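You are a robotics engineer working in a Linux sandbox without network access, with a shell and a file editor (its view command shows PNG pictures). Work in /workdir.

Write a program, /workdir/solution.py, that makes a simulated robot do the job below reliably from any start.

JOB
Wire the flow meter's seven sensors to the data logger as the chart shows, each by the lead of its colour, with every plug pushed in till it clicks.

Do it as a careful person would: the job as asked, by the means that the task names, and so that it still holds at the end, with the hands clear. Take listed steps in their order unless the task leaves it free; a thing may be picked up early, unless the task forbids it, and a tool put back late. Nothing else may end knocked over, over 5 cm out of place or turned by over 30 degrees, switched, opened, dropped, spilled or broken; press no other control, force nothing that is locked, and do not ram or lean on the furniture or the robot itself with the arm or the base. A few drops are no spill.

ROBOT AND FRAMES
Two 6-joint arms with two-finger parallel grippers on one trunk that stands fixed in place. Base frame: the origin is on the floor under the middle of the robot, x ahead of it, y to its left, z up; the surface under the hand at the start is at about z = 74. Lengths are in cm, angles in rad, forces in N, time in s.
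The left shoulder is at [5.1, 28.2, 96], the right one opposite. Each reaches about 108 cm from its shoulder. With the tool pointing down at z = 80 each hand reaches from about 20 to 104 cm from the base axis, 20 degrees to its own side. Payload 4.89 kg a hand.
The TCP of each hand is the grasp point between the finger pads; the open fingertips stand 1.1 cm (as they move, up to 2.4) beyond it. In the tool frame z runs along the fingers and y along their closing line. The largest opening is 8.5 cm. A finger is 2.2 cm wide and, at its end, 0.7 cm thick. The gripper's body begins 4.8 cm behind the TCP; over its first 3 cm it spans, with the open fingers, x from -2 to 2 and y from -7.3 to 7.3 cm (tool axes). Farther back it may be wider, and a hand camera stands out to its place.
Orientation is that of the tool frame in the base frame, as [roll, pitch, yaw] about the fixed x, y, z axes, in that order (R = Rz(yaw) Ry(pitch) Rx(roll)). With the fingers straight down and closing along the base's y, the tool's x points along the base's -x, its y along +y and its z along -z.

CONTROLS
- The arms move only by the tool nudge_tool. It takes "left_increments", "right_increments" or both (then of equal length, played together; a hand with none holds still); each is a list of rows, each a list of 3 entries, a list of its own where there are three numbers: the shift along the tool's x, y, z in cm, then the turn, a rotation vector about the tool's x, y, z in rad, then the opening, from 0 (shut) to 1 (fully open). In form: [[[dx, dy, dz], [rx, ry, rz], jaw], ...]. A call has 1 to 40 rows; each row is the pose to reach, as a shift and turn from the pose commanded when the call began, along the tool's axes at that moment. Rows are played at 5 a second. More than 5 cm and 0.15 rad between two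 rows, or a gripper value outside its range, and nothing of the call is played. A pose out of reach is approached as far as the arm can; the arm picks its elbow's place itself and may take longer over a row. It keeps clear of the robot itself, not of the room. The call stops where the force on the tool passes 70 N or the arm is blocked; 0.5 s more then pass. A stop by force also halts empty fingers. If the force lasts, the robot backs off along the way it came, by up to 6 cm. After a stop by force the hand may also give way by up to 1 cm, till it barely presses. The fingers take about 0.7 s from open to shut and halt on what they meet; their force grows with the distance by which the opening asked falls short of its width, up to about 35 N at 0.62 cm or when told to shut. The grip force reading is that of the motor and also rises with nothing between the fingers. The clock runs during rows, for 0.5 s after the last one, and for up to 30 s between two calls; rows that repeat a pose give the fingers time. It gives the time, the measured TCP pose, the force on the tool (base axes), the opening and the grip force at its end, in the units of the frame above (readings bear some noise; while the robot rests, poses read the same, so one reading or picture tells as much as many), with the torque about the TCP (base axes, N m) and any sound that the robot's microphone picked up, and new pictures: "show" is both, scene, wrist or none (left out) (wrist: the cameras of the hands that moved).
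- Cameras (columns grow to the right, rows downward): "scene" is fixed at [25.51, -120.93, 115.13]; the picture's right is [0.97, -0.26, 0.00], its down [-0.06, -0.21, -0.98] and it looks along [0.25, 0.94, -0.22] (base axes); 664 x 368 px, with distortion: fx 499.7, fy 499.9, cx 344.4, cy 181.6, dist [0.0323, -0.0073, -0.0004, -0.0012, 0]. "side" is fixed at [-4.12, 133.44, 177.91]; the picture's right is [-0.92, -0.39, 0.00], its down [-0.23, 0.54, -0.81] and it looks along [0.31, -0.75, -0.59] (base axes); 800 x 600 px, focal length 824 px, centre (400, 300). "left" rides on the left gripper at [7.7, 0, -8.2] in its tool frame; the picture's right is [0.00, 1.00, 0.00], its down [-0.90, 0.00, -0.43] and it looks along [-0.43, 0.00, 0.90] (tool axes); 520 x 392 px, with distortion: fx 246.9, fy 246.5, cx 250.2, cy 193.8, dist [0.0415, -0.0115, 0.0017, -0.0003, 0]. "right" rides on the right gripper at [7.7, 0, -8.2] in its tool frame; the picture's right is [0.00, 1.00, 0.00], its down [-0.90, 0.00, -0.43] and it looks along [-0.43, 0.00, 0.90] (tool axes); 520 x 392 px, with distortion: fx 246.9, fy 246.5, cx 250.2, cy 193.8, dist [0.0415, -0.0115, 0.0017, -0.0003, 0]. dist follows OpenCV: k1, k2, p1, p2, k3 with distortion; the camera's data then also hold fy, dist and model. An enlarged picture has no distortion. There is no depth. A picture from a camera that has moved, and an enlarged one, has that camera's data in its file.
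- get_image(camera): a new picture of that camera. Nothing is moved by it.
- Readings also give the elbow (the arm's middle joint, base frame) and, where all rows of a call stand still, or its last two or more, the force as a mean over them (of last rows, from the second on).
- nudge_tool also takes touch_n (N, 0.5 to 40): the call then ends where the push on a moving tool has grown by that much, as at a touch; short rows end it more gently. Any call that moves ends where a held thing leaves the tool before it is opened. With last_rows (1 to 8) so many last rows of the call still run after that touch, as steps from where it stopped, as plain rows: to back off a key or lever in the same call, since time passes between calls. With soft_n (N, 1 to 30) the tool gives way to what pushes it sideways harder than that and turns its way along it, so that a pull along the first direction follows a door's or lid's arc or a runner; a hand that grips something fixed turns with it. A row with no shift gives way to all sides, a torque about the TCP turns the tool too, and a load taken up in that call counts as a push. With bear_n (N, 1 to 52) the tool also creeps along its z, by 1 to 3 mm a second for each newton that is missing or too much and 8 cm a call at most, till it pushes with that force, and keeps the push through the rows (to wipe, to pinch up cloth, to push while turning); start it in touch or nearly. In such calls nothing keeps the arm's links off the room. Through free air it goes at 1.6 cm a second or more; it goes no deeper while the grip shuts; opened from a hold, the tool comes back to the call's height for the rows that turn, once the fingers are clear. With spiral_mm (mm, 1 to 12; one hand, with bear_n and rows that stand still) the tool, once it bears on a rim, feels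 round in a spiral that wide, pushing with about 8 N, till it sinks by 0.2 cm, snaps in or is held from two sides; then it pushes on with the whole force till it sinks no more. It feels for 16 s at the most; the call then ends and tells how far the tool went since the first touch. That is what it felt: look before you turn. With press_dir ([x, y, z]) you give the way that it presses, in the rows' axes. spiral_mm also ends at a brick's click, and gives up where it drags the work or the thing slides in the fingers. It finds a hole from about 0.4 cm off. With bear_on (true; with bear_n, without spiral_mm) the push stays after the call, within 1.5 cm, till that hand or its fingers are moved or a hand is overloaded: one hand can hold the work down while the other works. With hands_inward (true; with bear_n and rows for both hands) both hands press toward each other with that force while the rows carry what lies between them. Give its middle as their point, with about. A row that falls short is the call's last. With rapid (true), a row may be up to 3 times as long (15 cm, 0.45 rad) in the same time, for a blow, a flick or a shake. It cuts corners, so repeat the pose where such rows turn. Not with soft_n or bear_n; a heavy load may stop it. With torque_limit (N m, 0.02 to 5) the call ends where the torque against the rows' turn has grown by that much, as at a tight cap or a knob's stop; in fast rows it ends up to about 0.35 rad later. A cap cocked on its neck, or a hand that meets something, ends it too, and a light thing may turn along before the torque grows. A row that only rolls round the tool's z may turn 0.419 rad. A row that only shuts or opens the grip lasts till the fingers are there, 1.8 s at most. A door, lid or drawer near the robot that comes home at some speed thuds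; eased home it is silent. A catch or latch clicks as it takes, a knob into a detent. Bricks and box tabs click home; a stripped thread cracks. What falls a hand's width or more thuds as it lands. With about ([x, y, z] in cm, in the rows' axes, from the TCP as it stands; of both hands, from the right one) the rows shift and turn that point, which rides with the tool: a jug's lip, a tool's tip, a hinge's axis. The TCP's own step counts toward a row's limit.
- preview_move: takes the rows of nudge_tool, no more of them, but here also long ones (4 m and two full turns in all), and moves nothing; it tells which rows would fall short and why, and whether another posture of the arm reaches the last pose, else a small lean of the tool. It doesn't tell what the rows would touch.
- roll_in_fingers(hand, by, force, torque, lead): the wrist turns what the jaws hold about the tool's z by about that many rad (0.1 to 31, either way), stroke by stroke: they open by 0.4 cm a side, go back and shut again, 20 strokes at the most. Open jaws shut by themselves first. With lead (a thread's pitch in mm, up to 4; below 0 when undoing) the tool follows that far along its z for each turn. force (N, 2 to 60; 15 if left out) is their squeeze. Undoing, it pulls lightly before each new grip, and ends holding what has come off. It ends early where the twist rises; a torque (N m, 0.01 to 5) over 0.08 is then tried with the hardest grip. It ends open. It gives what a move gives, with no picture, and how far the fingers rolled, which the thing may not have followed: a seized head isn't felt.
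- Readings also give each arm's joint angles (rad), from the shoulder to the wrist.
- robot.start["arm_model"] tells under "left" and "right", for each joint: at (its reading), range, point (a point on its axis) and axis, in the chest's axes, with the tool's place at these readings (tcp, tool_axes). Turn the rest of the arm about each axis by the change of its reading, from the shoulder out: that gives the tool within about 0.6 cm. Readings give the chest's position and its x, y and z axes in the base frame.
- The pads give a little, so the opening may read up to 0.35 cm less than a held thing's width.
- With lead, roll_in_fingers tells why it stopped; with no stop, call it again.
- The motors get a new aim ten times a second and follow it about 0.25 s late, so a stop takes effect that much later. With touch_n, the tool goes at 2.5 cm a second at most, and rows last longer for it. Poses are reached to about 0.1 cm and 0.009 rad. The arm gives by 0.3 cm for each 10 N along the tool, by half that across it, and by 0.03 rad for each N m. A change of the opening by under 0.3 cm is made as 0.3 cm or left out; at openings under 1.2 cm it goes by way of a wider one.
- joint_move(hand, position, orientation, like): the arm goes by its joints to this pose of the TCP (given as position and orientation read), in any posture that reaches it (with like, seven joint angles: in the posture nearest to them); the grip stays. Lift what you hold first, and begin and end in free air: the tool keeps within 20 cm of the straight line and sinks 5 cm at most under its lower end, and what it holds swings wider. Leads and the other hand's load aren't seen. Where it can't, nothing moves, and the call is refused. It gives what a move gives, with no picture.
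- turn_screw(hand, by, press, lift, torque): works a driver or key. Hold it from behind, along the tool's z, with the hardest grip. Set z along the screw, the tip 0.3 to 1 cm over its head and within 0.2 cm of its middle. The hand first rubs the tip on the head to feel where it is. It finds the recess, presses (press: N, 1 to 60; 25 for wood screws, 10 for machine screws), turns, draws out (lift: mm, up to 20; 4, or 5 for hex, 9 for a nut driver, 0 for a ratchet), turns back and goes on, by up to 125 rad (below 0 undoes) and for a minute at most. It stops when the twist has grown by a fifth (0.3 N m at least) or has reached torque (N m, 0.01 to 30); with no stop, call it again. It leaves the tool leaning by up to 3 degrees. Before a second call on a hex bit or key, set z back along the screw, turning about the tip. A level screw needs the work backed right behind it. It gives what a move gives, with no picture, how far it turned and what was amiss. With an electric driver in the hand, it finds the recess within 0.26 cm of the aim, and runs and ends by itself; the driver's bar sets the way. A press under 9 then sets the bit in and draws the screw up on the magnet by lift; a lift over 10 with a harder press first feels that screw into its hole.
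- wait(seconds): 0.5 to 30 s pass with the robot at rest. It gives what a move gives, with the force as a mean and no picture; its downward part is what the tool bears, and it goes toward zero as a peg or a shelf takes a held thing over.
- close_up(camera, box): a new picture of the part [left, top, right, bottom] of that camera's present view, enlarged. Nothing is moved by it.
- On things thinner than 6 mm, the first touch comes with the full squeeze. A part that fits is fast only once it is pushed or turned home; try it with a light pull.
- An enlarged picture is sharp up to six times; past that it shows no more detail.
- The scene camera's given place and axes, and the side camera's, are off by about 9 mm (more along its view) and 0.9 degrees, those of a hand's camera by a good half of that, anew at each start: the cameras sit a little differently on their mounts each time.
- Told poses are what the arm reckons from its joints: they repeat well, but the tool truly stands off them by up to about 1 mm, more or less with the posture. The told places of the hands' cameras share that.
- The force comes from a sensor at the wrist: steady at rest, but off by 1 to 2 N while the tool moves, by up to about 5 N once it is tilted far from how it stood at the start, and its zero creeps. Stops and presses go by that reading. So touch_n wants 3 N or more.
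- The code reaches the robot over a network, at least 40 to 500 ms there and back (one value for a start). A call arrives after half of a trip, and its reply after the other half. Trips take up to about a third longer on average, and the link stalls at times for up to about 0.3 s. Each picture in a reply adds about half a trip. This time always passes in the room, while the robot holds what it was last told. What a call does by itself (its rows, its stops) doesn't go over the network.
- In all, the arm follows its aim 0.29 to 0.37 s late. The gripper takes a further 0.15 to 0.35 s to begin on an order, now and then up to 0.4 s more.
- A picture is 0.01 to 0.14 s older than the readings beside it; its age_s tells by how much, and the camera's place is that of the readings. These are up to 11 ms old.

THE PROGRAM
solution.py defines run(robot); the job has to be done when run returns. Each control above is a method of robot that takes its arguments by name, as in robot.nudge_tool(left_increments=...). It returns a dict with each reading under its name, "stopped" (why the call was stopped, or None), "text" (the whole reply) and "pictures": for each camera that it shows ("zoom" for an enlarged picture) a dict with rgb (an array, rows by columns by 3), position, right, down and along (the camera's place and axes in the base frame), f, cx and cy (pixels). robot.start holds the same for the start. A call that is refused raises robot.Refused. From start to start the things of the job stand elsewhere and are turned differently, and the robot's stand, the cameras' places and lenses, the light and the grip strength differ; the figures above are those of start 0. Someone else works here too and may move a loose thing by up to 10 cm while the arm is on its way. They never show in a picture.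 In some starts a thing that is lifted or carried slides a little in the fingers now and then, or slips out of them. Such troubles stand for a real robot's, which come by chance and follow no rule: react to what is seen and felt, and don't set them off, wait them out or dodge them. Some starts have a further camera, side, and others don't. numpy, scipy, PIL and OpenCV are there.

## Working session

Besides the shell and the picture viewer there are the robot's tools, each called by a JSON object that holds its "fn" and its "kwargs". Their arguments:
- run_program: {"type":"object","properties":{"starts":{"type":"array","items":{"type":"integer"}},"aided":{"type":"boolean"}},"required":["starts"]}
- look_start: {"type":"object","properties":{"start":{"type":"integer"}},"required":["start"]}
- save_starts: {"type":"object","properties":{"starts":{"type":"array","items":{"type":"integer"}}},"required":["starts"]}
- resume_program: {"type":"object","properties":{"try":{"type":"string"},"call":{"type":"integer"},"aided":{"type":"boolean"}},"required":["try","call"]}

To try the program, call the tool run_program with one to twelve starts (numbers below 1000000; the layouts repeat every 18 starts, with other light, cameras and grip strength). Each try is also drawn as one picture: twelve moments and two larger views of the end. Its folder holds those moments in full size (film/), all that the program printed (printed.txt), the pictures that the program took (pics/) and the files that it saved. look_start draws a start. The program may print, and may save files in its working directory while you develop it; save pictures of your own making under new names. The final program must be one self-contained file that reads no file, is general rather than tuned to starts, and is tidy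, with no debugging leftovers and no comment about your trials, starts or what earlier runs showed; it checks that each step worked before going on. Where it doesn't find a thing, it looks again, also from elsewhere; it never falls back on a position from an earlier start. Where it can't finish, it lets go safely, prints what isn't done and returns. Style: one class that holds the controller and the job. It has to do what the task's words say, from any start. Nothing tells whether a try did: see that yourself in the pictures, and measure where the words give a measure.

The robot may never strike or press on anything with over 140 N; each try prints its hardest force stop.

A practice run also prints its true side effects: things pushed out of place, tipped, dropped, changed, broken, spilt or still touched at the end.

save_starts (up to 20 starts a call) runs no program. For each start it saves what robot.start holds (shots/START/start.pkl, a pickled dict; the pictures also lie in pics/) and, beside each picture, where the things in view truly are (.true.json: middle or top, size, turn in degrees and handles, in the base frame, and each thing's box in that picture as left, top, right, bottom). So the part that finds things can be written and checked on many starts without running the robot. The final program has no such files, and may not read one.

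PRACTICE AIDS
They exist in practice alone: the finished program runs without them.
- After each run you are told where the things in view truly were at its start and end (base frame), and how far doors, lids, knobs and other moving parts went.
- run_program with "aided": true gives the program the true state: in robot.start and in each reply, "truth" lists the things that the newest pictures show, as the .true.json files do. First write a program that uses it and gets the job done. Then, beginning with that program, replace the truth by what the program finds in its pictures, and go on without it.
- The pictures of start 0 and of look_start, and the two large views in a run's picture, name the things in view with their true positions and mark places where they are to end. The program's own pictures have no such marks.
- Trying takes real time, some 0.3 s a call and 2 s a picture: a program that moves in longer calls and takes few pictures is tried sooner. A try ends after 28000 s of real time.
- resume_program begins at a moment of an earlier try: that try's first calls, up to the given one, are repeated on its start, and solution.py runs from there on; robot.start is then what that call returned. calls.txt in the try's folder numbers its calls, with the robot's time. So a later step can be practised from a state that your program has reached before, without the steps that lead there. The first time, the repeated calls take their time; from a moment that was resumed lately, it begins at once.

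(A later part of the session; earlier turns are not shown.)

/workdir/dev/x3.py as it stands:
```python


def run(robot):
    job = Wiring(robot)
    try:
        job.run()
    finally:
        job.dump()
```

View /workdir/dev/show.png

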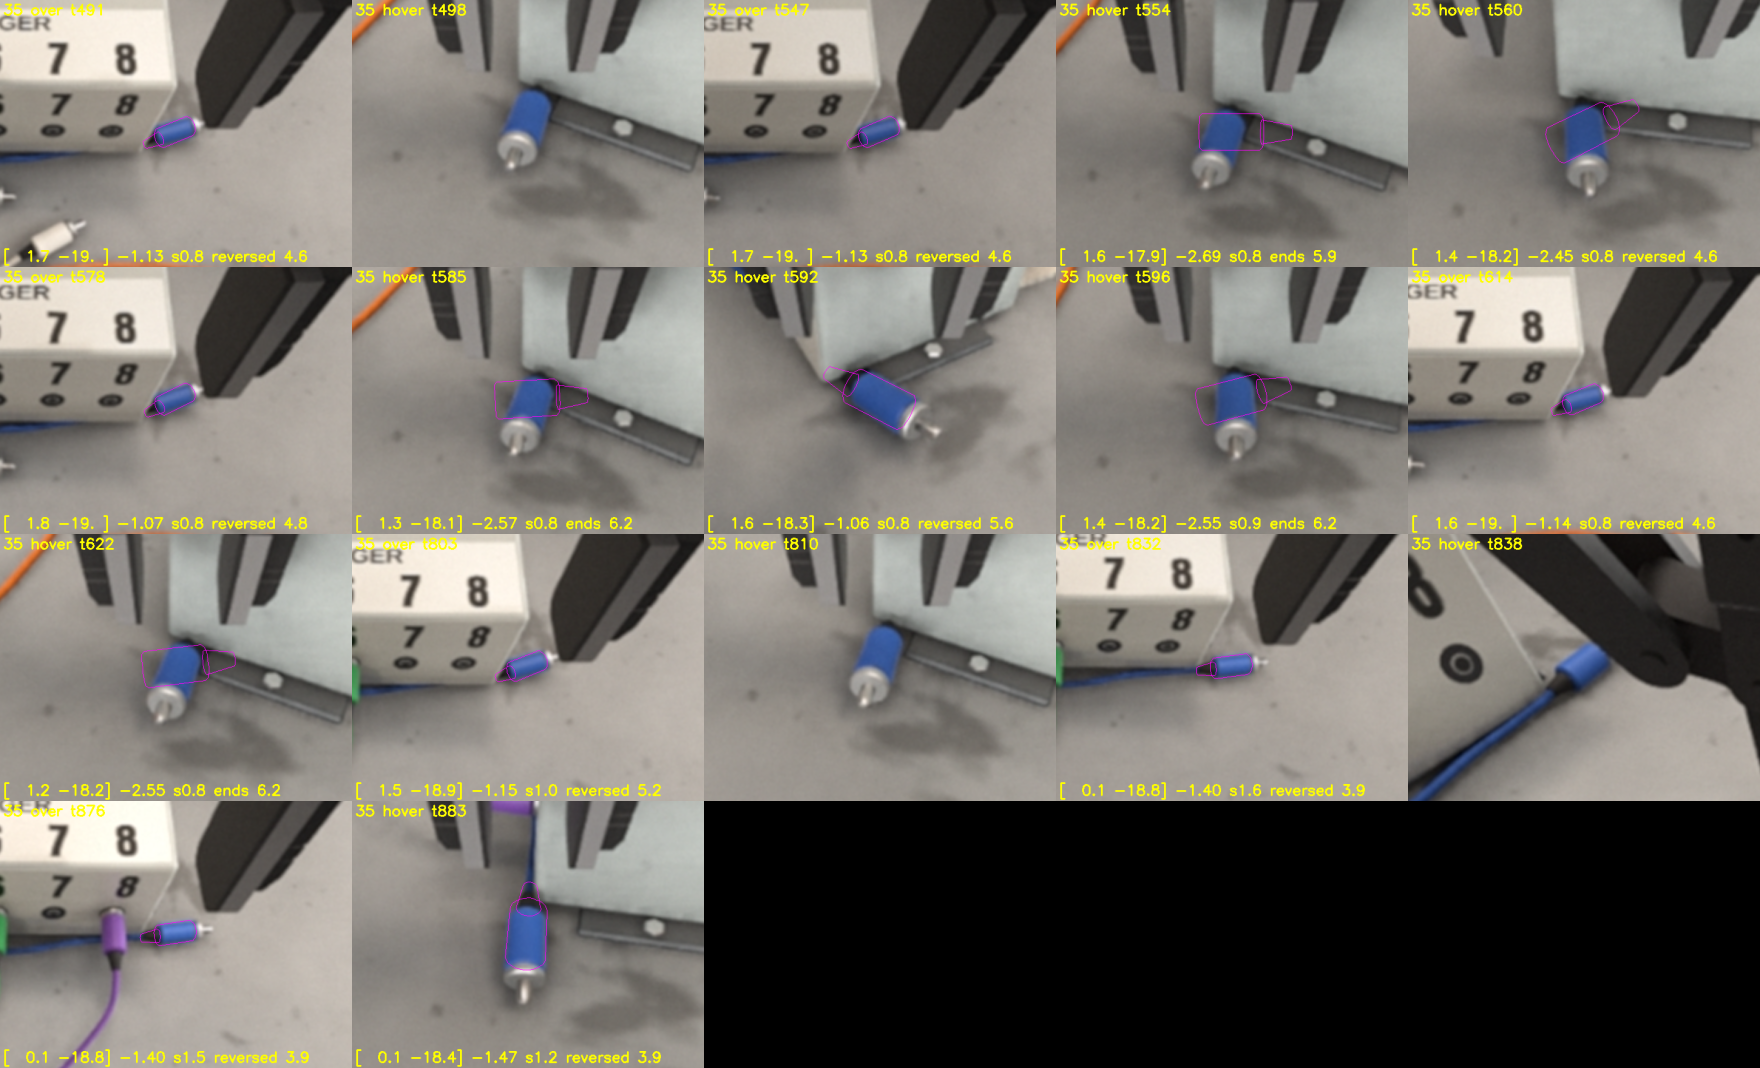

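```bash
cd /workdir/dev; ls; wc -l p*.py x3.py; cat mk.sh; cat p0_head.py p1_geom.py
```

```text
base.py
e1.py
e2.py
e3.py
ends.py
fake.py
geo.py
held.pkl
hv.py
load.py
m_left0.png
m_left1.png
m_right0.png
m_right1.png
m_scene0.png
m_scene1.png
mk.sh
mont.py
old1
ov.py
p0_head.py
p1_geom.py
p2_pic.py
p3_sock.py
p4_move.py
p5_read.py
p6_hold.py
p6_room.py
p7_work.py
p8_job.py
p9_dev.py
reg.py
show.png
show.py
t10.py
t11.py
t12.py
t13.py
t14.py
t15.py
t16.py
t17.py
t18.py
t19.py
t2.py
t20.py
t21.py
t22.py
t23.py
t24.py
t3.py
t4.py
t5.py
t6.py
t7.py
t8.py
t9.py
t_l.py
t_ortho.py
t_plugs.py
tl.py
w.py
x1.py
x2.py
x3.py
x4.py
x5.py
   75 p0_head.py
   65 p1_geom.py
  210 p2_pic.py
   89 p3_sock.py
   87 p4_move.py
   94 p5_read.py
   68 p6_hold.py
  165 p6_room.py
  235 p7_work.py
  174 p8_job.py
   50 p9_dev.py
    8 x3.py
 1320 total
#!/bin/bash
cd /workdir; cat dev/p0_head.py dev/p1_geom.py dev/p2_pic.py dev/p3_sock.py dev/p4_move.py $(ls dev/p[5-8]_*.py 2>/dev/null) dev/p9_dev.py dev/$1.py > solution.py; python3 -m py_compile solution.py
"""Wires the flow meter's sensors to the data logger as the chart shows.

Lengths are in cm and angles in rad, in the robot's base frame. The left hand
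serves the meter and the right hand the logger.
"""
from types import SimpleNamespace as Record

import cv2
import numpy as np
from scipy import ndimage, optimize
from scipy.spatial.transform import Rotation

HANDS = ("left", "right")
OUTWARD = {"left": 1, "right": -1}
UP = np.array([0.0, 0.0, 1.0])
TABLE = 74.0
FULL_OPENING = 8.5

# Hue of each coloured lead in degrees; the seventh lead is white.
HUES = {"red": 1, "orange": 25, "yellow": 48, "green": 134, "blue": 219, "purple": 276}
COLOURS = (*HUES, "white")

# A plug's parts as (place along its axis, radius), from the barrel's middle.
BARREL = ((-1.28, 0.65), (-1.18, 0.75), (1.18, 0.75), (1.28, 0.65))
BOOT = ((-2.47, 0.29), (-1.28, 0.5))
PLUG_RADIUS = 0.75
PIN_END = 2.6
PIN_HOME = 0.78
LEAD_LENGTH = 64.0

# The edges that a hand's camera sees of a held plug: place along the axis, radius,
# first and last angle from the top, and whether it is brighter outside (1) or inside (-1).
PLUG_EDGES = (
    (-2.46, 0.19, 0.1, 1.1, -1),
    (-2.3, 0.315, 1.35, 1.7, 1),
    (-1.95, 0.38, 1.35, 1.7, 1),
    (-1.6, 0.44, 1.35, 1.7, 1),
    (-1.28, 0.48, 0.1, 1.3, 1),
    (-1.12, 0.75, 0.1, 1.0, 0),
    (-1.12, 0.75, 1.6, 2.1, 0),
    (1.21, 0.75, 0.1, 0.9, 0),
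    (1.42, 0.75, 0.1, 0.8, 0),
    (1.67, 0.75, 0.1, 0.8, 0),
)

# The socket rows: number of sockets and their spacing, by the hand that serves them.
ROWS = {"left": (7, 4.5), "right": (8, 3.9)}
SOCKET_HEIGHT = 3.6
SOCKET_RADIUS = 0.83

# Boxes round each device, as (behind its face, left of its row's middle, above the table).
BODIES = {
    "left": [((0, -15.3, -1), (3.2, 15.3, 6.2)), ((2.4, -14, -1), (7, 14, 10)), ((5.5, -17.3, -1), (15, 17.3, 13.5))],
    "right": [((0, -16.3, -1), (10, 16.3, 8.5))],
}

# What the fingers' opening may read in each kind of grasp.
GRASP_WIDTHS = {"full": (1.1, 2.0), "shallow": (1.1, 2.0), "reversed": (1.1, 2.0),
                "boot": (0.3, 1.3), "cord": (0.1, 0.65), "ends": (2.2, 5.2)}

# Places to look at the table from, as (toward the device, outward along it).
VIEWPOINTS = ((-8.5, 8), (-6, 22), (-6, -6), (-16, 12), (-12, 36), (-12, -16))

# The hand leans back this far with a plug, so that its body clears the devices.
LEAN = 0.17
CARRY_HEIGHT = 6.3

# The pin is aimed this high, since it dips as it is pushed; and the pushes to try, in N.
PIN_SAG = 0.1
PUSHES = (20, 32, 45)
MOST_TRIES = 9


class Wiring:
    """The controller and the job."""

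    # ------------------------------------------------------------ geometry

    @staticmethod
    def heading(yaw, pitch=0.0):
        """Unit vector with this bearing and rise."""
        return np.array([np.cos(yaw) * np.cos(pitch), np.sin(yaw) * np.cos(pitch), np.sin(pitch)])

    @staticmethod
    def wrap(angle):
        return (angle + np.pi) % (2 * np.pi) - np.pi

    @staticmethod
    def attitude(yaw=0.0, lean=0.0, roll=0.0):
        """Tool axes: fingers down, the camera looking along the bearing yaw, the
        hand leaning back by lean and rolled to the right about that bearing."""
        turn = Rotation.from_euler("ZXY", [yaw, roll, -lean]).as_matrix()
        return turn @ np.diag([-1.0, 1.0, -1.0])

    @staticmethod
    def project(view, points):
        """Pixels of points in a view."""
        local = (np.asarray(points, float) - view.place) @ view.axes
        depth = np.maximum(local[..., 2], 1e-3)
        x, y = local[..., 0] / depth, local[..., 1] / depth
        k1, k2, p1, p2, k3 = view.dist
        r = np.minimum(x * x + y * y, 3.0)
        gain = 1 + r * (k1 + r * (k2 + r * k3))
        u = x * gain + 2 * p1 * x * y + p2 * (r + 2 * x * x)
        v = y * gain + 2 * p2 * x * y + p1 * (r + 2 * y * y)
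        return np.stack([u, v], -1) * view.focal + view.centre

    @staticmethod
    def rays(view, pixels):
        """Lines of sight through pixels of a view."""
        flat = (np.asarray(pixels, float).reshape(-1, 1, 2) - view.centre) / view.focal
        flat = cv2.undistortPoints(flat, np.eye(3), view.dist).reshape(-1, 2)
        return np.column_stack([flat, np.ones(len(flat))]) @ view.axes.T

    def on_plane(self, view, pixels, point, normal=UP):
        """Where the lines of sight through pixels meet a plane."""
        rays = self.rays(view, pixels)
        reach = (point - view.place) @ normal / (rays @ normal)
        return view.place + rays * reach[:, None]

    def sample(self, view, layer, points, outside=0.0):
        """Values of a layer of the view at a two-dimensional array of points."""
        pixels = np.clip(self.project(view, points), -99, 9999).astype(np.float32)
        return cv2.remap(layer, pixels[..., 0], pixels[..., 1], cv2.INTER_LINEAR,
                         borderMode=cv2.BORDER_CONSTANT, borderValue=(outside,) * 4)

    @staticmethod
    def grid(origin, across, down, columns, rows):
        """Points of a plane as an array of rows by columns."""
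        return origin + np.asarray(columns)[None, :, None] * across + np.asarray(rows)[:, None, None] * down

    @staticmethod
    def corners(xs, ys, zs):
        return np.array([[x, y, z] for x in xs for y in ys for z in zs], float)

    def paint(self, view, mask, points, value=1):
        """Fills the outline of a convex body in a mask of the view."""
        if ((points - view.place) @ view.axes[:, 2]).min() > 0.2:
            pixels = np.clip(self.project(view, points), -9999, 9999)
            cv2.fillConvexPoly(mask, cv2.convexHull(np.rint(pixels).astype(np.int32)), value)
```

```bash
cd /workdir/dev; cat p2_pic.py
```

```text
    # ------------------------------------------------------------ pictures

    def view_of(self, hand, picture):
        """A picture of a hand's camera, with the camera's place corrected."""
        view = Record(hand=hand, rgb=picture["rgb"], layers=None,
                      told_place=np.array(picture["position"], float),
                      told_axes=np.column_stack([picture[k] for k in ("right", "down", "along")]),
                      focal=np.array([picture["f"], picture.get("fy", picture["f"])]),
                      centre=np.array([picture["cx"], picture["cy"]]),
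                      dist=np.array(picture.get("dist", np.zeros(5)), float),
                      pose=self.pose(hand), opening=self.state[hand + "_gripper_width"])
        return self.mounted(view, self.mount[hand])

    @staticmethod
    def mounted(view, mount):
        """Sets a view's camera off its told place by a shift and a turn in its own axes."""
        view.place = view.told_place + view.told_axes @ mount[:3]
        view.axes = view.told_axes @ Rotation.from_rotvec(mount[3:]).as_matrix()
        return view

    def finger_mask(self, view, margin):
        """The pixels that the hand's own fingers cover."""
        place, axes = view.pose
        half = view.opening / 2
        tip = self.finger_reach(view.opening) + margin
        wide = 1.15 + margin
        mask = np.zeros(view.rgb.shape[:2], np.uint8)
        for side in (-1, 1):
            pad = self.corners((-wide, wide), (side * (half - margin), side * (half + 1.0 + margin)), (tip, tip - 4))
            link = self.corners((-wide - 0.3, wide + 0.3), (side * (half - margin), side * (half + 2.0 + margin)),
                                (tip - 3.4, tip - 5.5))
            knuckle = self.corners((-2.0, 2.0 + margin), (side * 0.5, side * 7.0), (-6.5,))
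            for part in ((pad, link), (link, knuckle)):
                self.paint(view, mask, place + np.vstack(part) @ axes.T)
        self.paint(view, mask, place + self.corners((-2, 2 + margin), (-4, 4), (-4.8 + margin, -6.5)) @ axes.T)
        return mask

    @staticmethod
    def balanced(rgb):
        """The picture without its colour cast."""
        image = rgb.astype(np.float32)
        pixels = image[::4, ::4].reshape(-1, 3)
        top = pixels.max(1)
        greys = pixels[(top > 60) & (top < 250) & (pixels.min(1) > 0.68 * top)]
        if len(greys) > 50:
            image /= np.median(greys / greys.mean(1, keepdims=True), 0)
        return image

    def layers(self, view):
        """For each pixel, how far it is of each lead's colour, in shade, dark, or seen at all."""
        if view.layers is None:
            image = cv2.GaussianBlur(self.balanced(view.rgb), (0, 0), 0.6)
            hue, saturation, value = cv2.split(cv2.cvtColor(image / 255, cv2.COLOR_RGB2HSV))
            grey = image.mean(2) / 255
            seen = 1.0 - self.finger_mask(view, 0.15 if self.calibrated else 0.6).astype(np.float32)
            scale = view.focal[0] / (1.2 * (view.place[2] - TABLE))
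            ground = self.ground_level(grey, (saturation < 0.2) & (seen > 0) & (grey > 0.2), scale)
            vivid = np.clip((saturation - 0.22) / 0.26, 0, 1) * np.clip((value / ground - 0.25) / 0.15, 0, 1)
            off = np.abs((hue[..., None] - np.float32(list(HUES.values())) + 180) % 360 - 180)
            nearest = np.where(off.min(2) < 35, off.argmin(2), -1)
            found = {colour: vivid * (nearest == k) for k, colour in enumerate(HUES)}
            found["white"] = np.clip((grey / ground - 1.06) / 0.12, 0, 1) * np.clip((0.24 - saturation) / 0.1, 0, 1)
            found["shade"] = np.clip((0.78 - value / ground) / 0.3, 0, 1) * (1 - vivid)
            darkest = cv2.erode(np.where(seen > 0, value / ground, 1), np.ones((int(8 * scale),) * 2))
            found["dark"] = np.clip((np.clip(darkest, 0.32, 0.5) + 0.3 - value / ground) / 0.2, 0, 1) * (1 - vivid)
            view.layers = dict(found, seen=seen, grey=grey)
        return view.layers

    @staticmethod
    def ground_level(grey, usable, scale):
        """The brightness of the plain surface round each pixel; scale is in pixels a cm."""
        size = tuple(max(8, int(side * min(1.0, 3.0 / scale))) for side in grey.shape[::-1])
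        plain = cv2.resize(np.float32(usable), size, interpolation=cv2.INTER_AREA) > 0.9
        small = cv2.resize(grey, size, interpolation=cv2.INTER_AREA)
        unshaded = ndimage.binary_erosion(plain, np.ones((3, 3)), border_value=1)
        if unshaded.any():
            small = small[tuple(ndimage.distance_transform_edt(~unshaded, return_distances=False, return_indices=True))]
        level = ndimage.percentile_filter(small[::2, ::2], 65, 11, mode="nearest")
        return np.maximum(cv2.resize(level, grey.shape[::-1]), 0.1)

    # --------------------------------------------------------------- plugs

    def outline(self, view, middle, axis, part):
        """The outline of a part of a plug in a view, as a polygon."""
        across = np.cross(UP, axis)
        across /= np.linalg.norm(across)
        turn = np.linspace(0, 2 * np.pi, 24, endpoint=False)[:, None]
        ring = np.cos(turn) * across + np.sin(turn) * np.cross(axis, across)
        points = np.vstack([middle + along * axis + radius * ring for along, radius in part])
        return cv2.convexHull(self.project(view, points).astype(np.float32))[:, 0]

    @staticmethod
    def integral(sums, polygon):
        """Sum of a layer inside a polygon, from its running sums along the rows, and the area."""
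        edges = np.roll(polygon, -1, 0) - polygon
        steps = np.float32((np.arange(12) + 0.5) / 12)[:, None, None]
        points = polygon + edges * steps
        values = ndimage.map_coordinates(sums, [points[..., 1], points[..., 0] - 0.5], order=1, mode="nearest")
        area = points[..., 0].mean(0) @ edges[:, 1]
        return np.sign(area) * (values.mean(0) @ edges[:, 1]), abs(area)

    def plug_evidence(self, view, colour):
        """Running sums of the evidence for and against a barrel and a boot."""
        layers = self.layers(view)
        own, dark = layers[colour], layers["dark"]
        others = np.clip(sum(layers[c] for c in HUES if c != colour), 0, 1)
        against = np.clip(1 - own - layers["shade"] - 0.8 * others, 0, 1)
        return [np.cumsum((good - against - 0.3 * bad) * layers["seen"], 1) for good, bad in ((own, dark), (dark, own))]

    def plug_match(self, view, evidence, middle, axis):
        """How well a barrel and a boot at this pose explain the view, each from -1 to 1."""
        parts = [self.integral(sums, self.outline(view, middle, axis, part))
                 for sums, part in zip(evidence, (BARREL, BOOT))]
        return np.array([total / max(area, 1e-6) for total, area in parts])

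    def fit_plug(self, view, evidence, start, yaw):
        """The pose of a lying plug that suits the view best, near a first guess."""
        def misfit(p):
            return -self.plug_match(view, evidence, start + [p[0], p[1], 0], self.heading(yaw + p[2])) @ [1.0, 0.6]

        simplex = np.vstack([np.zeros(3), np.diag([0.3, 0.3, 0.15])])
        best = optimize.minimize(misfit, np.zeros(3), method="Nelder-Mead",
                                 options=dict(initial_simplex=simplex, xatol=0.01, fatol=0.002)).x
        return start + [best[0], best[1], 0], self.wrap(yaw + best[2])

    def sighting(self, view, evidence, colour, middle, yaw):
        """The plug at this pose with a score for how plainly it shows, or None."""
        layers = self.layers(view)

        def around(layer, along, aside):
            return self.sample(view, layers[layer], self.grid(middle, self.heading(yaw), self.heading(yaw + np.pi / 2), along, aside))

        barrel, boot = self.plug_match(view, evidence, middle, self.heading(yaw))
        spill = around(colour, (-1, 0, 1), (-1.9, -1.6, 1.6, 1.9)).mean() + around("dark", (-2.6, -2.2, -1.8), (-1.2, 1.2)).mean(1).min()
        cord = around(colour, (-2.9, -3.3, -3.7), np.linspace(-0.4, 0.4, 5)).max(0).mean()
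        score = barrel + 0.6 * boot + 0.4 * cord - spill
        if barrel > 0.25 and boot > -0.2 and score > 0.7:
            return Record(colour=colour, middle=middle, yaw=yaw, score=score, view=view)
        return None

    def find_plugs(self, view, around=None, reach=45.0):
        """The plugs that lie on the table in a view."""
        layers = self.layers(view)
        step = 0.15
        span = np.arange(-reach, reach, step)
        origin = np.array([*(view.pose[0] if around is None else around)[:2], TABLE + PLUG_RADIUS])
        points = self.grid(origin, np.array([0, 1.0, 0]), np.array([1.0, 0, 0]), span, span)
        steep = np.linalg.norm(points - view.place, axis=2) < 2.0 * (view.place[2] - TABLE)
        free = np.float32(self.sample(view, layers["seen"], points) * steep * self.in_sight(view, points))
        dark = cv2.blur(self.sample(view, layers["shade"], points) * free, (4, 4))
        disc = cv2.getStructuringElement(cv2.MORPH_ELLIPSE, (11, 11)).astype(np.float32)
        turns = np.linspace(-np.pi, np.pi, 36, endpoint=False)
        ways = np.array([np.cos(turns), np.sin(turns)]) / step
        plugs = []
        for colour in COLOURS:
            flat = self.sample(view, layers[colour], points) * free
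            fill = cv2.filter2D(flat, -1, disc / disc.sum())
            weight = fill * 0.2 + cv2.GaussianBlur(flat, (0, 0), 0.8 / step)
            peaks = (weight == cv2.dilate(weight, np.ones((11, 11)))) & (fill > 0.45) & (cv2.blur(flat, (33, 33)) < 0.45)
            evidence = None
            for peak in np.argwhere(peaks):
                behind = np.max([ndimage.map_coordinates(dark, peak[:, None] - ways * back, order=1)
                                 for back in (1.3, 1.8, 2.3)], 0)
                if behind.max() < 0.25:
                    continue
                evidence = evidence or self.plug_evidence(view, colour)
                start = points[tuple(peak)]
                match = np.array([self.plug_match(view, evidence, start, self.heading(turn)).sum() if shade > 0.2 else -9
                                  for turn, shade in zip(turns, behind)])
                likely = (match == ndimage.maximum_filter1d(match, 7, mode="wrap")) & (match > match.max() - 0.8)
                fits = [self.fit_plug(view, evidence, start, turn) for turn in turns[likely][:3]]
                plugs += filter(None, [self.sighting(view, evidence, colour, *fit) for fit in fits])
        plugs = self.distinct(plugs)
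        for plug in plugs:
            plug.others = [other for other in plugs if other is not plug]
        return plugs

    @staticmethod
    def distinct(plugs):
        """The best sighting of each plug, at most two of a colour."""
        kept = []
        for plug in sorted(plugs, key=lambda p: -p.score):
            same = [k for k in kept if k.colour == plug.colour]
            if len(same) < 2 and all(np.linalg.norm(k.middle - plug.middle) > 3.0 for k in same):
                kept.append(plug)
        return kept

    def follow_cord(self, plug):
        """Places where the cord behind a plug shows plainly, as (distance from
        the plug's middle, point, bearing toward the plug)."""
        layers = self.layers(plug.view)
        layer = layers[plug.colour] * layers["seen"]
        step, bends = 0.5, np.linspace(-0.24, 0.24, 5)
        trails = np.array([[[*(plug.middle + BOOT[0][0] * self.heading(plug.yaw))[:2], plug.yaw, 1.0]]])
        scores = np.zeros(1)
        for height in np.interp(np.arange(28), (0, 8), (PLUG_RADIUS, 0.3)):
            trails, bend = trails.repeat(len(bends), 0), np.tile(bends, len(trails))
            yaw = trails[:, -1, 2] + bend
            points = trails[:, -1, :2] - step * np.column_stack([np.cos(yaw), np.sin(yaw)])
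            shown = self.sample(plug.view, layer, np.insert(points, 2, TABLE + height, axis=1)[None])[0]
            scores = scores.repeat(len(bends)) + shown - 4 * bend ** 2
            best = np.argsort(-scores)[:200]
            trails, scores = np.hstack([trails, np.column_stack([points, yaw, shown])[:, None]])[best], scores[best]
        places = []
        for k in range(3, len(trails[0]) - 2, 2):
            part = trails[0, k - 2:k + 3]
            if part[:, 3].mean() > 0.55 and np.ptp(part[:, 2]) < 0.6:
                places.append((k * step - BOOT[0][0], np.append(part[:, :2].mean(0), TABLE), np.arctan2(*(part[-1] - part[0])[1::-1] * -1)))
        return places
```

```bash
cd /workdir/dev; cat p4_move.py p6_hold.py p6_room.py
```

```text
    # -------------------------------------------------------------- motion

    def __init__(self, robot):
        self.robot = robot
        self.state = robot.start
        self.opening = {hand: FULL_OPENING for hand in HANDS}
        self.mount = {hand: np.zeros(6) for hand in HANDS}
        self.calibrated = False
        self.rows = {}
        self.targets = {}
        self.seated = {hand: {} for hand in HANDS}  # colour: whether its plug has clicked
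        self.tried = {hand: {colour: [] for colour in COLOURS} for hand in HANDS}
        self.clicks = 0
        self.first_view = {hand: self.view_of(hand, self.state["pictures"][hand]) for hand in HANDS}

    def pose(self, hand):
        axes = Rotation.from_euler("xyz", self.state[hand + "_orientation"]).as_matrix()
        return np.array(self.state[hand + "_position"], float), axes

    def send(self, rows, **options):
        """Plays rows for each hand named, and listens for a plug's click."""
        self.state = self.robot.nudge_tool(**{hand + "_increments": own for hand, own in rows.items()}, **options)
        self.clicks += "snap" in str(self.state.get("heard"))
        self.trace(rows)  # DEV

    def path(self, hand, goals, step, turn):
        """The poses, a row apart, that lead through the goals."""
        place, axes = self.pose(hand)
        poses = []
        for goal, goal_axes in goals:
            spin = Rotation.from_matrix(axes.T @ goal_axes).as_rotvec()
            count = int(max(np.linalg.norm(goal - place) / step, np.linalg.norm(spin) / turn)) + 1
            poses += [(place + (goal - place) * k / count, axes @ Rotation.from_rotvec(spin * k / count).as_matrix())
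                      for k in range(1, count + 1)]
            place, axes = goal, goal_axes
        return poses

    def move(self, goals, step=3.5, turn=0.13, **options):
        """Takes each hand named through its list of (place, axes). Tells whether they all arrived."""
        paths = {hand: self.path(hand, route, step, turn) for hand, route in goals.items()}
        length = max(len(path) for path in paths.values())
        for first in range(0, length, 40):
            rows = {}
            for hand, path in paths.items():
                place, axes = self.pose(hand)
                poses = [path[min(k, len(path) - 1)] for k in range(first, min(first + 40, length))]
                rows[hand] = [
                    [((goal - place) @ axes).tolist(), Rotation.from_matrix(axes.T @ goal_axes).as_rotvec().tolist(),
                     self.opening[hand] / FULL_OPENING] for goal, goal_axes in poses]
            self.send(rows, **options)
            if self.state["stopped"] or not self.arrived({hand: path[min(first + 40, len(path)) - 1] for hand, path in paths.items()}):
                return False
        return True

    def arrived(self, goals):
        return all(np.linalg.norm(self.pose(hand)[0] - place) < 0.7
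                   and Rotation.from_matrix(self.pose(hand)[1].T @ axes).magnitude() < 0.08
                   for hand, (place, axes) in goals.items())

    def look(self, hand, points=None):
        """A new view from a hand's camera; given points, an enlarged one that holds them all."""
        if points is None:
            view = self.view_of(hand, self.robot.get_image(camera=hand)["pictures"][hand])
        else:
            whole = self.camera(hand)
            size = np.array(whole.rgb.shape[1::-1], float)
            pixels = self.project(whole, points)
            extent = size * np.clip((np.ptp(pixels, axis=0) / size).max(), 1 / 6, 1)
            corner = np.clip((pixels.min(0) + pixels.max(0) - extent) / 2, 0, size - extent)
            box = [int(value) for value in (*corner, *(corner + extent))]
            view = self.view_of(hand, self.robot.close_up(camera=hand, box=box)["pictures"]["zoom"])
        self.keep(view)  # DEV
        return view

    def camera(self, hand, pose=None):
        """The view that a hand's camera has at its present pose or another, without the picture."""
        view = Record(**vars(self.first_view[hand]))
        (start, start_axes), (place, axes) = view.pose, pose or self.pose(hand)
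        view.told_place = place + axes @ start_axes.T @ (view.told_place - start)
        view.told_axes = axes @ start_axes.T @ view.told_axes
        return self.mounted(view, self.mount[hand])

    def pose_to_see(self, hand, target, distance, axes):
        """The pose with these axes that has the target in the middle of the hand's picture."""
        camera = self.camera(hand, (np.zeros(3), axes))
        return target - camera.place - distance * camera.axes[:, 2], axes

    # ------------------------------------------------- the plug in the hand

    @staticmethod
    def edge_probes(edges, depths):
        """Points across edges of a plug, at these depths outside them, as (along, left, up);
        and whether the outside is the brighter (1), the darker (-1) or either (0)."""
        points, senses = [], []
        for along, radius, first, last, sense in edges:
            for turn in np.outer((-1, 1), np.linspace(first, last, 5)).ravel():
                points.append([(along, (radius + d) * np.sin(turn), (radius + d) * np.cos(turn)) for d in depths])
                senses.append(sense)
        return np.array(points), np.array(senses)

    @staticmethod
    def contrast(steps, senses):
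        """How strong steps in colour are, in the sense that each should have."""
        return np.where(senses > 0, steps.max(-1), np.where(senses < 0, -steps.min(-1), np.abs(steps).max(-1)))

    def see_held(self, view, middle, axis):
        """The middle and axis of the plug between the fingers, in the tool's axes, from
        its edges in an enlarged view, and how clear these edges are from 0 to 1."""
        place, axes = view.pose
        eye = Record(**dict(vars(view), place=(view.place - place) @ axes, axes=axes.T @ view.axes))
        pivot = middle + BOOT[1][0] * axis
        sight = (pivot - eye.place) / np.linalg.norm(pivot - eye.place)
        ways = np.array([np.cross(sight, (0, 1, 0)), (0, 1, 0), sight])
        image = cv2.GaussianBlur(view.rgb.astype(np.float32), (0, 0), 1.0)
        shades = np.log(image + 12)

        def placed(poses, points):
            """Points of the plug for poses of (across the sight, aside, away, pitch, yaw)."""
            turns = np.column_stack([np.arctan2(axis[2], -axis[0]) + poses[:, 3], poses[:, 4]])
            turned = Rotation.from_euler("YZ", turns).as_matrix() * (-1, 1, -1)
            return (pivot + poses[:, :3] @ ways)[:, None] + (points.reshape(-1, 3) - (BOOT[1][0], 0, 0)) @ turned.transpose(0, 2, 1)

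        def search(start, edges, depth, *spans):
            points, senses = self.edge_probes(edges, (depth, -depth))
            poses = start + np.stack(np.meshgrid(*[np.linspace(-reach, reach, count) for reach, count in spans]), -1).reshape(-1, 5)
            values = self.sample(eye, shades, placed(poses, points))
            clarity = np.tanh(self.contrast(values[:, 0::2] - values[:, 1::2], senses) / 0.35).mean(1)
            best = np.argmax(clarity - 0.05 * poses[:, 2] ** 2 - 0.1 * poses[:, 3] ** 2)
            return poses[best], clarity[best]

        def refine(start):
            depths = np.linspace(-0.064, 0.064, 17)
            points, senses = self.edge_probes(PLUG_EDGES, depths)
            lines = placed(start[None], points).reshape(points.shape)
            strength = np.maximum(self.contrast(np.gradient(self.sample(eye, image, lines), axis=1), senses[:, None]), 0)
            crest = np.maximum(strength - 0.6 * strength.max(1, keepdims=True), 0) + 1e-6
            pixels = self.project(eye, lines)
            found = (pixels * crest[..., None]).sum(1) / crest.sum(1, keepdims=True)
            normals = pixels[:, -1] - pixels[:, 0]
            normals *= (np.tanh(strength.max(1) / 3) / np.linalg.norm(normals, axis=1))[:, None]

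            def misfit(p):
                errors = ((self.project(eye, placed(p[None], points[:, 8]))[0] - found) * normals).sum(1)
                return np.append(errors / 0.7, p[2] / 0.25)

            return optimize.least_squares(misfit, start, loss="cauchy", x_scale=(1, 1, 5, 1, 1)).x

        boot = [edge for edge in PLUG_EDGES if edge[4]]
        pose, _ = search(np.zeros(5), boot, 0.08, (1.0, 35), (0.24, 7), (0.6, 3), (0.4, 3), (0.12, 3))
        pose, _ = search(pose, boot, 0.05, (0.06, 5), (0.06, 5), (0.3, 5), (0.3, 5), (0.1, 5))
        pose, _ = search(pose * (1, 1, 0, 0, 1), PLUG_EDGES, 0.03, (0.06, 7), (0, 1), (0.9, 13), (0.6, 49), (0, 1))
        pose = refine(refine(pose))
        middle, ahead = placed(pose[None], np.array([(0, 0, 0), (1, 0, 0)]))[0]
        return middle, ahead - middle, search(pose, PLUG_EDGES[:-2], 0.04, *[(0, 1)] * 5)[1]

    # ------------------------------------------------------- room to work

    def in_row(self, row, points):
        """Points as (behind a row's face, left of its middle, above the table)."""
        return (points - row.middle) @ Rotation.from_euler("z", row.yaw).as_matrix() + SOCKET_HEIGHT * UP

    def from_row(self, row, points):
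        return row.middle + (np.asarray(points) - SOCKET_HEIGHT * UP) @ Rotation.from_euler("z", row.yaw).as_matrix().T

    def socket(self, hand, colour):
        return self.sockets(self.rows[hand])[self.targets[hand][colour]]

    def bodies(self):
        """The devices and the plugs in them, as (row, low corner, high corner)."""
        for hand, row in self.rows.items():
            for low, high in BODIES[hand]:
                yield row, np.array(low), np.array(high)
            for colour in self.seated[hand]:
                mouth = self.in_row(row, self.socket(hand, colour))
                yield row, mouth - (4.2, 0.8, 0.8), mouth + (0, 0.8, 0.8)

    def in_sight(self, view, points):
        """Which of a grid of points no device or seated plug hides from a view."""
        coarse = points[::3, ::3]
        clear = np.ones(coarse.shape[:2], bool)
        for row, low, high in self.bodies():
            eye = self.in_row(row, view.place)
            way = self.in_row(row, coarse) - eye + 1e-9
            meets = np.array([(low - eye) / way, (high - eye) / way])
            clear &= meets.min(0).max(-1) > np.minimum(meets.max(0).min(-1), 1)
        return clear.repeat(3, 0).repeat(3, 1)[:points.shape[0], :points.shape[1]]

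    @staticmethod
    def finger_reach(opening):
        """How far the fingertips stand beyond the TCP."""
        return 2.45 - 1.35 * (opening / FULL_OPENING) ** 3

    def clearance(self, pose, opening):
        """The gap between a hand at this pose and the devices with their plugs."""
        half = opening / 2
        heights = np.arange(0, 14.1, 0.5)
        steps = (0, 3.6, 4.2, 6.5, 9, 11)
        wide = np.interp(heights, steps, (half + 0.7, half + 0.9, half + 2.05, min(half + 4.05, 7.3), min(6.1 + 0.3 * half, 7.3), 6.4))
        thick = np.interp(heights, steps, (1.1, 1.1, 1.4, 1.75, 2.0, 3.8))
        rim = np.vstack([self.corners((-1, 1), np.linspace(-1, 1, 41), (1,)), self.corners(np.linspace(-1, 1, 11), (-1, 1), (1,))])
        points = [rim * size for size in zip(thick, wide, self.finger_reach(opening) - heights)]
        points.append(self.corners(np.linspace(3, 10, 6), np.linspace(-3, 3, 5), (-6, -8.5, -11)))
        points = pose[0] + np.vstack(points) @ pose[1].T
        gaps = []
        for row, low, high in self.bodies():
            local = self.in_row(row, points)
            out = np.maximum(low - local, local - high)
            gaps.append((np.linalg.norm(np.maximum(out, 0), axis=1) + np.minimum(out.max(1), 0)).min())
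        return min(gaps)

    def clutter_layer(self, view, colour):
        """How far each pixel shows something of another lead."""
        layers = self.layers(view)
        return np.clip(sum(layers[other] for other in COLOURS if other != colour), 0, 1) * layers["seen"]

    def clutter(self, view, layer, point, yaw, height, sides):
        """How much of other leads shows under the fingers' width at a point, from 0 to 1."""
        points = self.grid(np.append(point[:2], TABLE + height), self.heading(yaw), self.heading(yaw + np.pi / 2),
                           np.arange(-1.3, 1.31, 0.2), np.r_[-sides[::-1], sides])
        return float(cv2.blur(self.sample(view, layer, points), (4, 3)).max())

    def crowding(self, grasp, others):
        """How far other plugs reach into the room that the fingers need."""
        along = np.arange(-2.4, 2.7, 0.4)
        radii = np.interp(along, (-2.4, -1.3, -1.2, 1.6, 1.7), (0.3, 0.5, PLUG_RADIUS, PLUG_RADIUS, 0.3))
        frame = Rotation.from_euler("z", grasp.yaw).as_matrix()[:, :2]
        gap = 0.15
        for other in others:
            local = np.abs((other.middle + np.outer(along, self.heading(other.yaw)) - grasp.tip) @ frame)
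            gap = min(gap, (np.linalg.norm(np.maximum(local - (1.1, grasp.opening / 2 + 0.7), 0), axis=1) - radii).min())
        return 0.15 - gap

    # ------------------------------------------------------ ways to grasp

    def grasp(self, kind, point, bearing, cost=0.0, turn=0.0, lean=0.0, roll=0.0, gap=0.1, opening=2.2, behind=0.0, back=0.0):
        """A grasp of a lead at a point that is so far behind its plug's middle: the hand turned off
        the lead's bearing by turn and set back by back, the closed fingertips a gap above the table."""
        yaw = self.wrap(bearing + turn)
        axes = self.attitude(yaw, lean, roll)
        tip = point - back * self.heading(yaw)
        tip[2] = TABLE + gap + 1.1 * abs(np.sin(lean)) + (opening / 2 + 0.7) * abs(np.sin(roll))
        middle = np.append(point[:2], TABLE + PLUG_RADIUS) + behind * self.heading(bearing)
        return Record(kind=kind, pose=(tip - self.finger_reach(0) * axes[:, 2], axes), tip=tip, yaw=yaw, turn=turn, lean=lean,
                      opening=opening, behind=behind, middle=middle, axis=self.heading(bearing),
                      cost=cost + 3 * abs(roll) + 3 * max(0, abs(yaw) - 2.0))

    def grasps(self, plug, shunned):
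        """The ways to take a plug. A full or shallow grasp of the barrel serves to push it home.
        The others only serve to shift it: by its boot, its cord or, beside a device, its two ends."""
        view, middle, yaw = plug.view, plug.middle, plug.yaw
        layer = self.clutter_layer(view, plug.colour)
        beside = self.clutter(view, layer, middle, yaw, 0.3, np.arange(0.8, 1.9, 0.1))
        across = self.clutter(view, layer, middle, yaw, 1.5, np.arange(0.05, 0.4, 0.1))
        for roll in (0, -0.14, 0.14):
            yield self.grasp("full", middle, yaw, 6 * beside + 4 * across, lean=LEAN, roll=roll)
        yield self.grasp("shallow", middle, yaw, 2.0 + 4 * across, lean=0.08, gap=0.45)
        for skew in (0, -0.25, 0.25, -0.5, 0.5):
            for lean in (0, 0.2):
                for back in (0, 0.7):
                    yield self.grasp("reversed", middle, yaw, 3.5 + 4 * abs(skew) + 2 * lean + back + 4 * across, np.pi + skew,
                                     lean, gap=0.45 - lean, opening=2.2 + 2.4 * abs(skew), back=back)
        boot = middle - 2.4 * self.heading(yaw)
        over_boot = self.clutter(view, layer, boot, yaw, 1.0, np.arange(0.05, 0.4, 0.1))
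        for turn in (0, np.pi):
            yield self.grasp("boot", boot, yaw, 3.6 + 4 * over_boot, turn, gap=0.42, opening=1.6, behind=2.4)
        for behind, point, bearing in self.follow_cord(plug):
            cost = 3.8 + 0.2 * abs(behind - 4 - 3 * shunned.count("cord"))
            cost += 8 * self.clutter(view, layer, point, bearing, 0.3, np.arange(0.05, 1.6, 0.1))
            for turn in (0, np.pi):
                for roll in (0, -0.12, 0.12):
                    yield self.grasp("cord", point, bearing, cost + 3 * abs(roll), turn, roll=roll, gap=-0.1 - abs(roll) / 2,
                                     opening=1.5, behind=behind)
        for skew in (0, -0.15, 0.15, -0.3, 0.3):
            for lean in (0.1, 0.17, 0.25):
                for back in (0, 0.3, 0.6, 0.85):
                    for turn in (-np.pi / 2, np.pi / 2):
                        yield self.grasp("ends", middle, yaw, 3.7 + 4 * abs(skew) + 4 * lean + back + 4 * across, turn + skew,
                                         lean, gap=1.0 - 1.7 * lean, opening=5.0, back=back)

    def best_grasp(self, plug, shunned):
        """The best way to take a plug, with kinds that have failed on it shunned; or None."""
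        grasps = list(self.grasps(plug, shunned))
        near = [other for other in plug.others if np.linalg.norm(other.middle - plug.middle) < 20]
        for grasp in grasps:
            grasp.cost += 12 * min(self.crowding(grasp, near), 0.6) + 3 * shunned.count(grasp.kind)
        for grasp in sorted(grasps, key=lambda g: g.cost):
            if self.clearance(grasp.pose, grasp.opening) > (0.12 if grasp.kind == "ends" else 0.3):
                return grasp
        return None

    def covers(self, hand, colour, middle):
        """Whether a lead seated on this side would come to lie over a plug at middle."""
        row = self.rows[hand]
        behind, left, _ = self.in_row(row, middle) - self.in_row(row, self.socket(hand, colour))
        return behind > -22 and left * OUTWARD[hand] < (6.5 if behind > -9 else 3.0)

    def free_spot(self, hand, plug, before):
        """A clear place near a plug to lay it down, as its middle and bearing: within its lead's
        reach, and out of the way of the leads that are to be seated before it."""
        row, side = self.rows[hand], OUTWARD[hand]
        layer = self.clutter_layer(plug.view, plug.colour)
        layer = np.maximum(layer, 0.5 * (1 - self.layers(plug.view)["seen"]))
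        yaw = side * np.clip(side * plug.yaw if abs(plug.yaw) < 2 else 2, 0.0, 1.7)
        left = self.in_row(row, plug.middle)[1]
        spots = self.from_row(row, self.corners(np.arange(-19, -5.9, 0.5), left + side * np.arange(-10, 14.1), (PLUG_RADIUS,)))
        anchors = [self.socket(other, plug.colour) for other in HANDS if plug.colour in self.seated[other]]
        along, aside = np.arange(-2.4, 2.7, 0.25), np.arange(-3, 3.1, 0.2)
        weight = np.interp(np.abs(aside), (2.0, 3.0), (1.0, 0.1))[:, None]

        def cost(spot):
            patch = self.grid(spot - 0.45 * UP, self.heading(yaw), self.heading(yaw + np.pi / 2), along, aside)
            crowd = (self.sample(plug.view, layer, patch, 0.5) * weight).mean()
            stretch = sum(max(0, np.linalg.norm(spot - anchor) - max(50, np.linalg.norm(plug.middle - anchor) - 1)) for anchor in anchors)
            return 100 * crowd + 2 * stretch + 0.1 * np.linalg.norm(spot - plug.middle) + 3 * sum(self.covers(hand, c, spot) for c in before)

        for spot in sorted(spots, key=cost):
            if self.clearance(self.grasp("full", spot, yaw, lean=LEAN).pose, 2.2) > 1.0:
                return spot, yaw
        return self.from_row(row, (-14, left, PLUG_RADIUS)), yaw
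```

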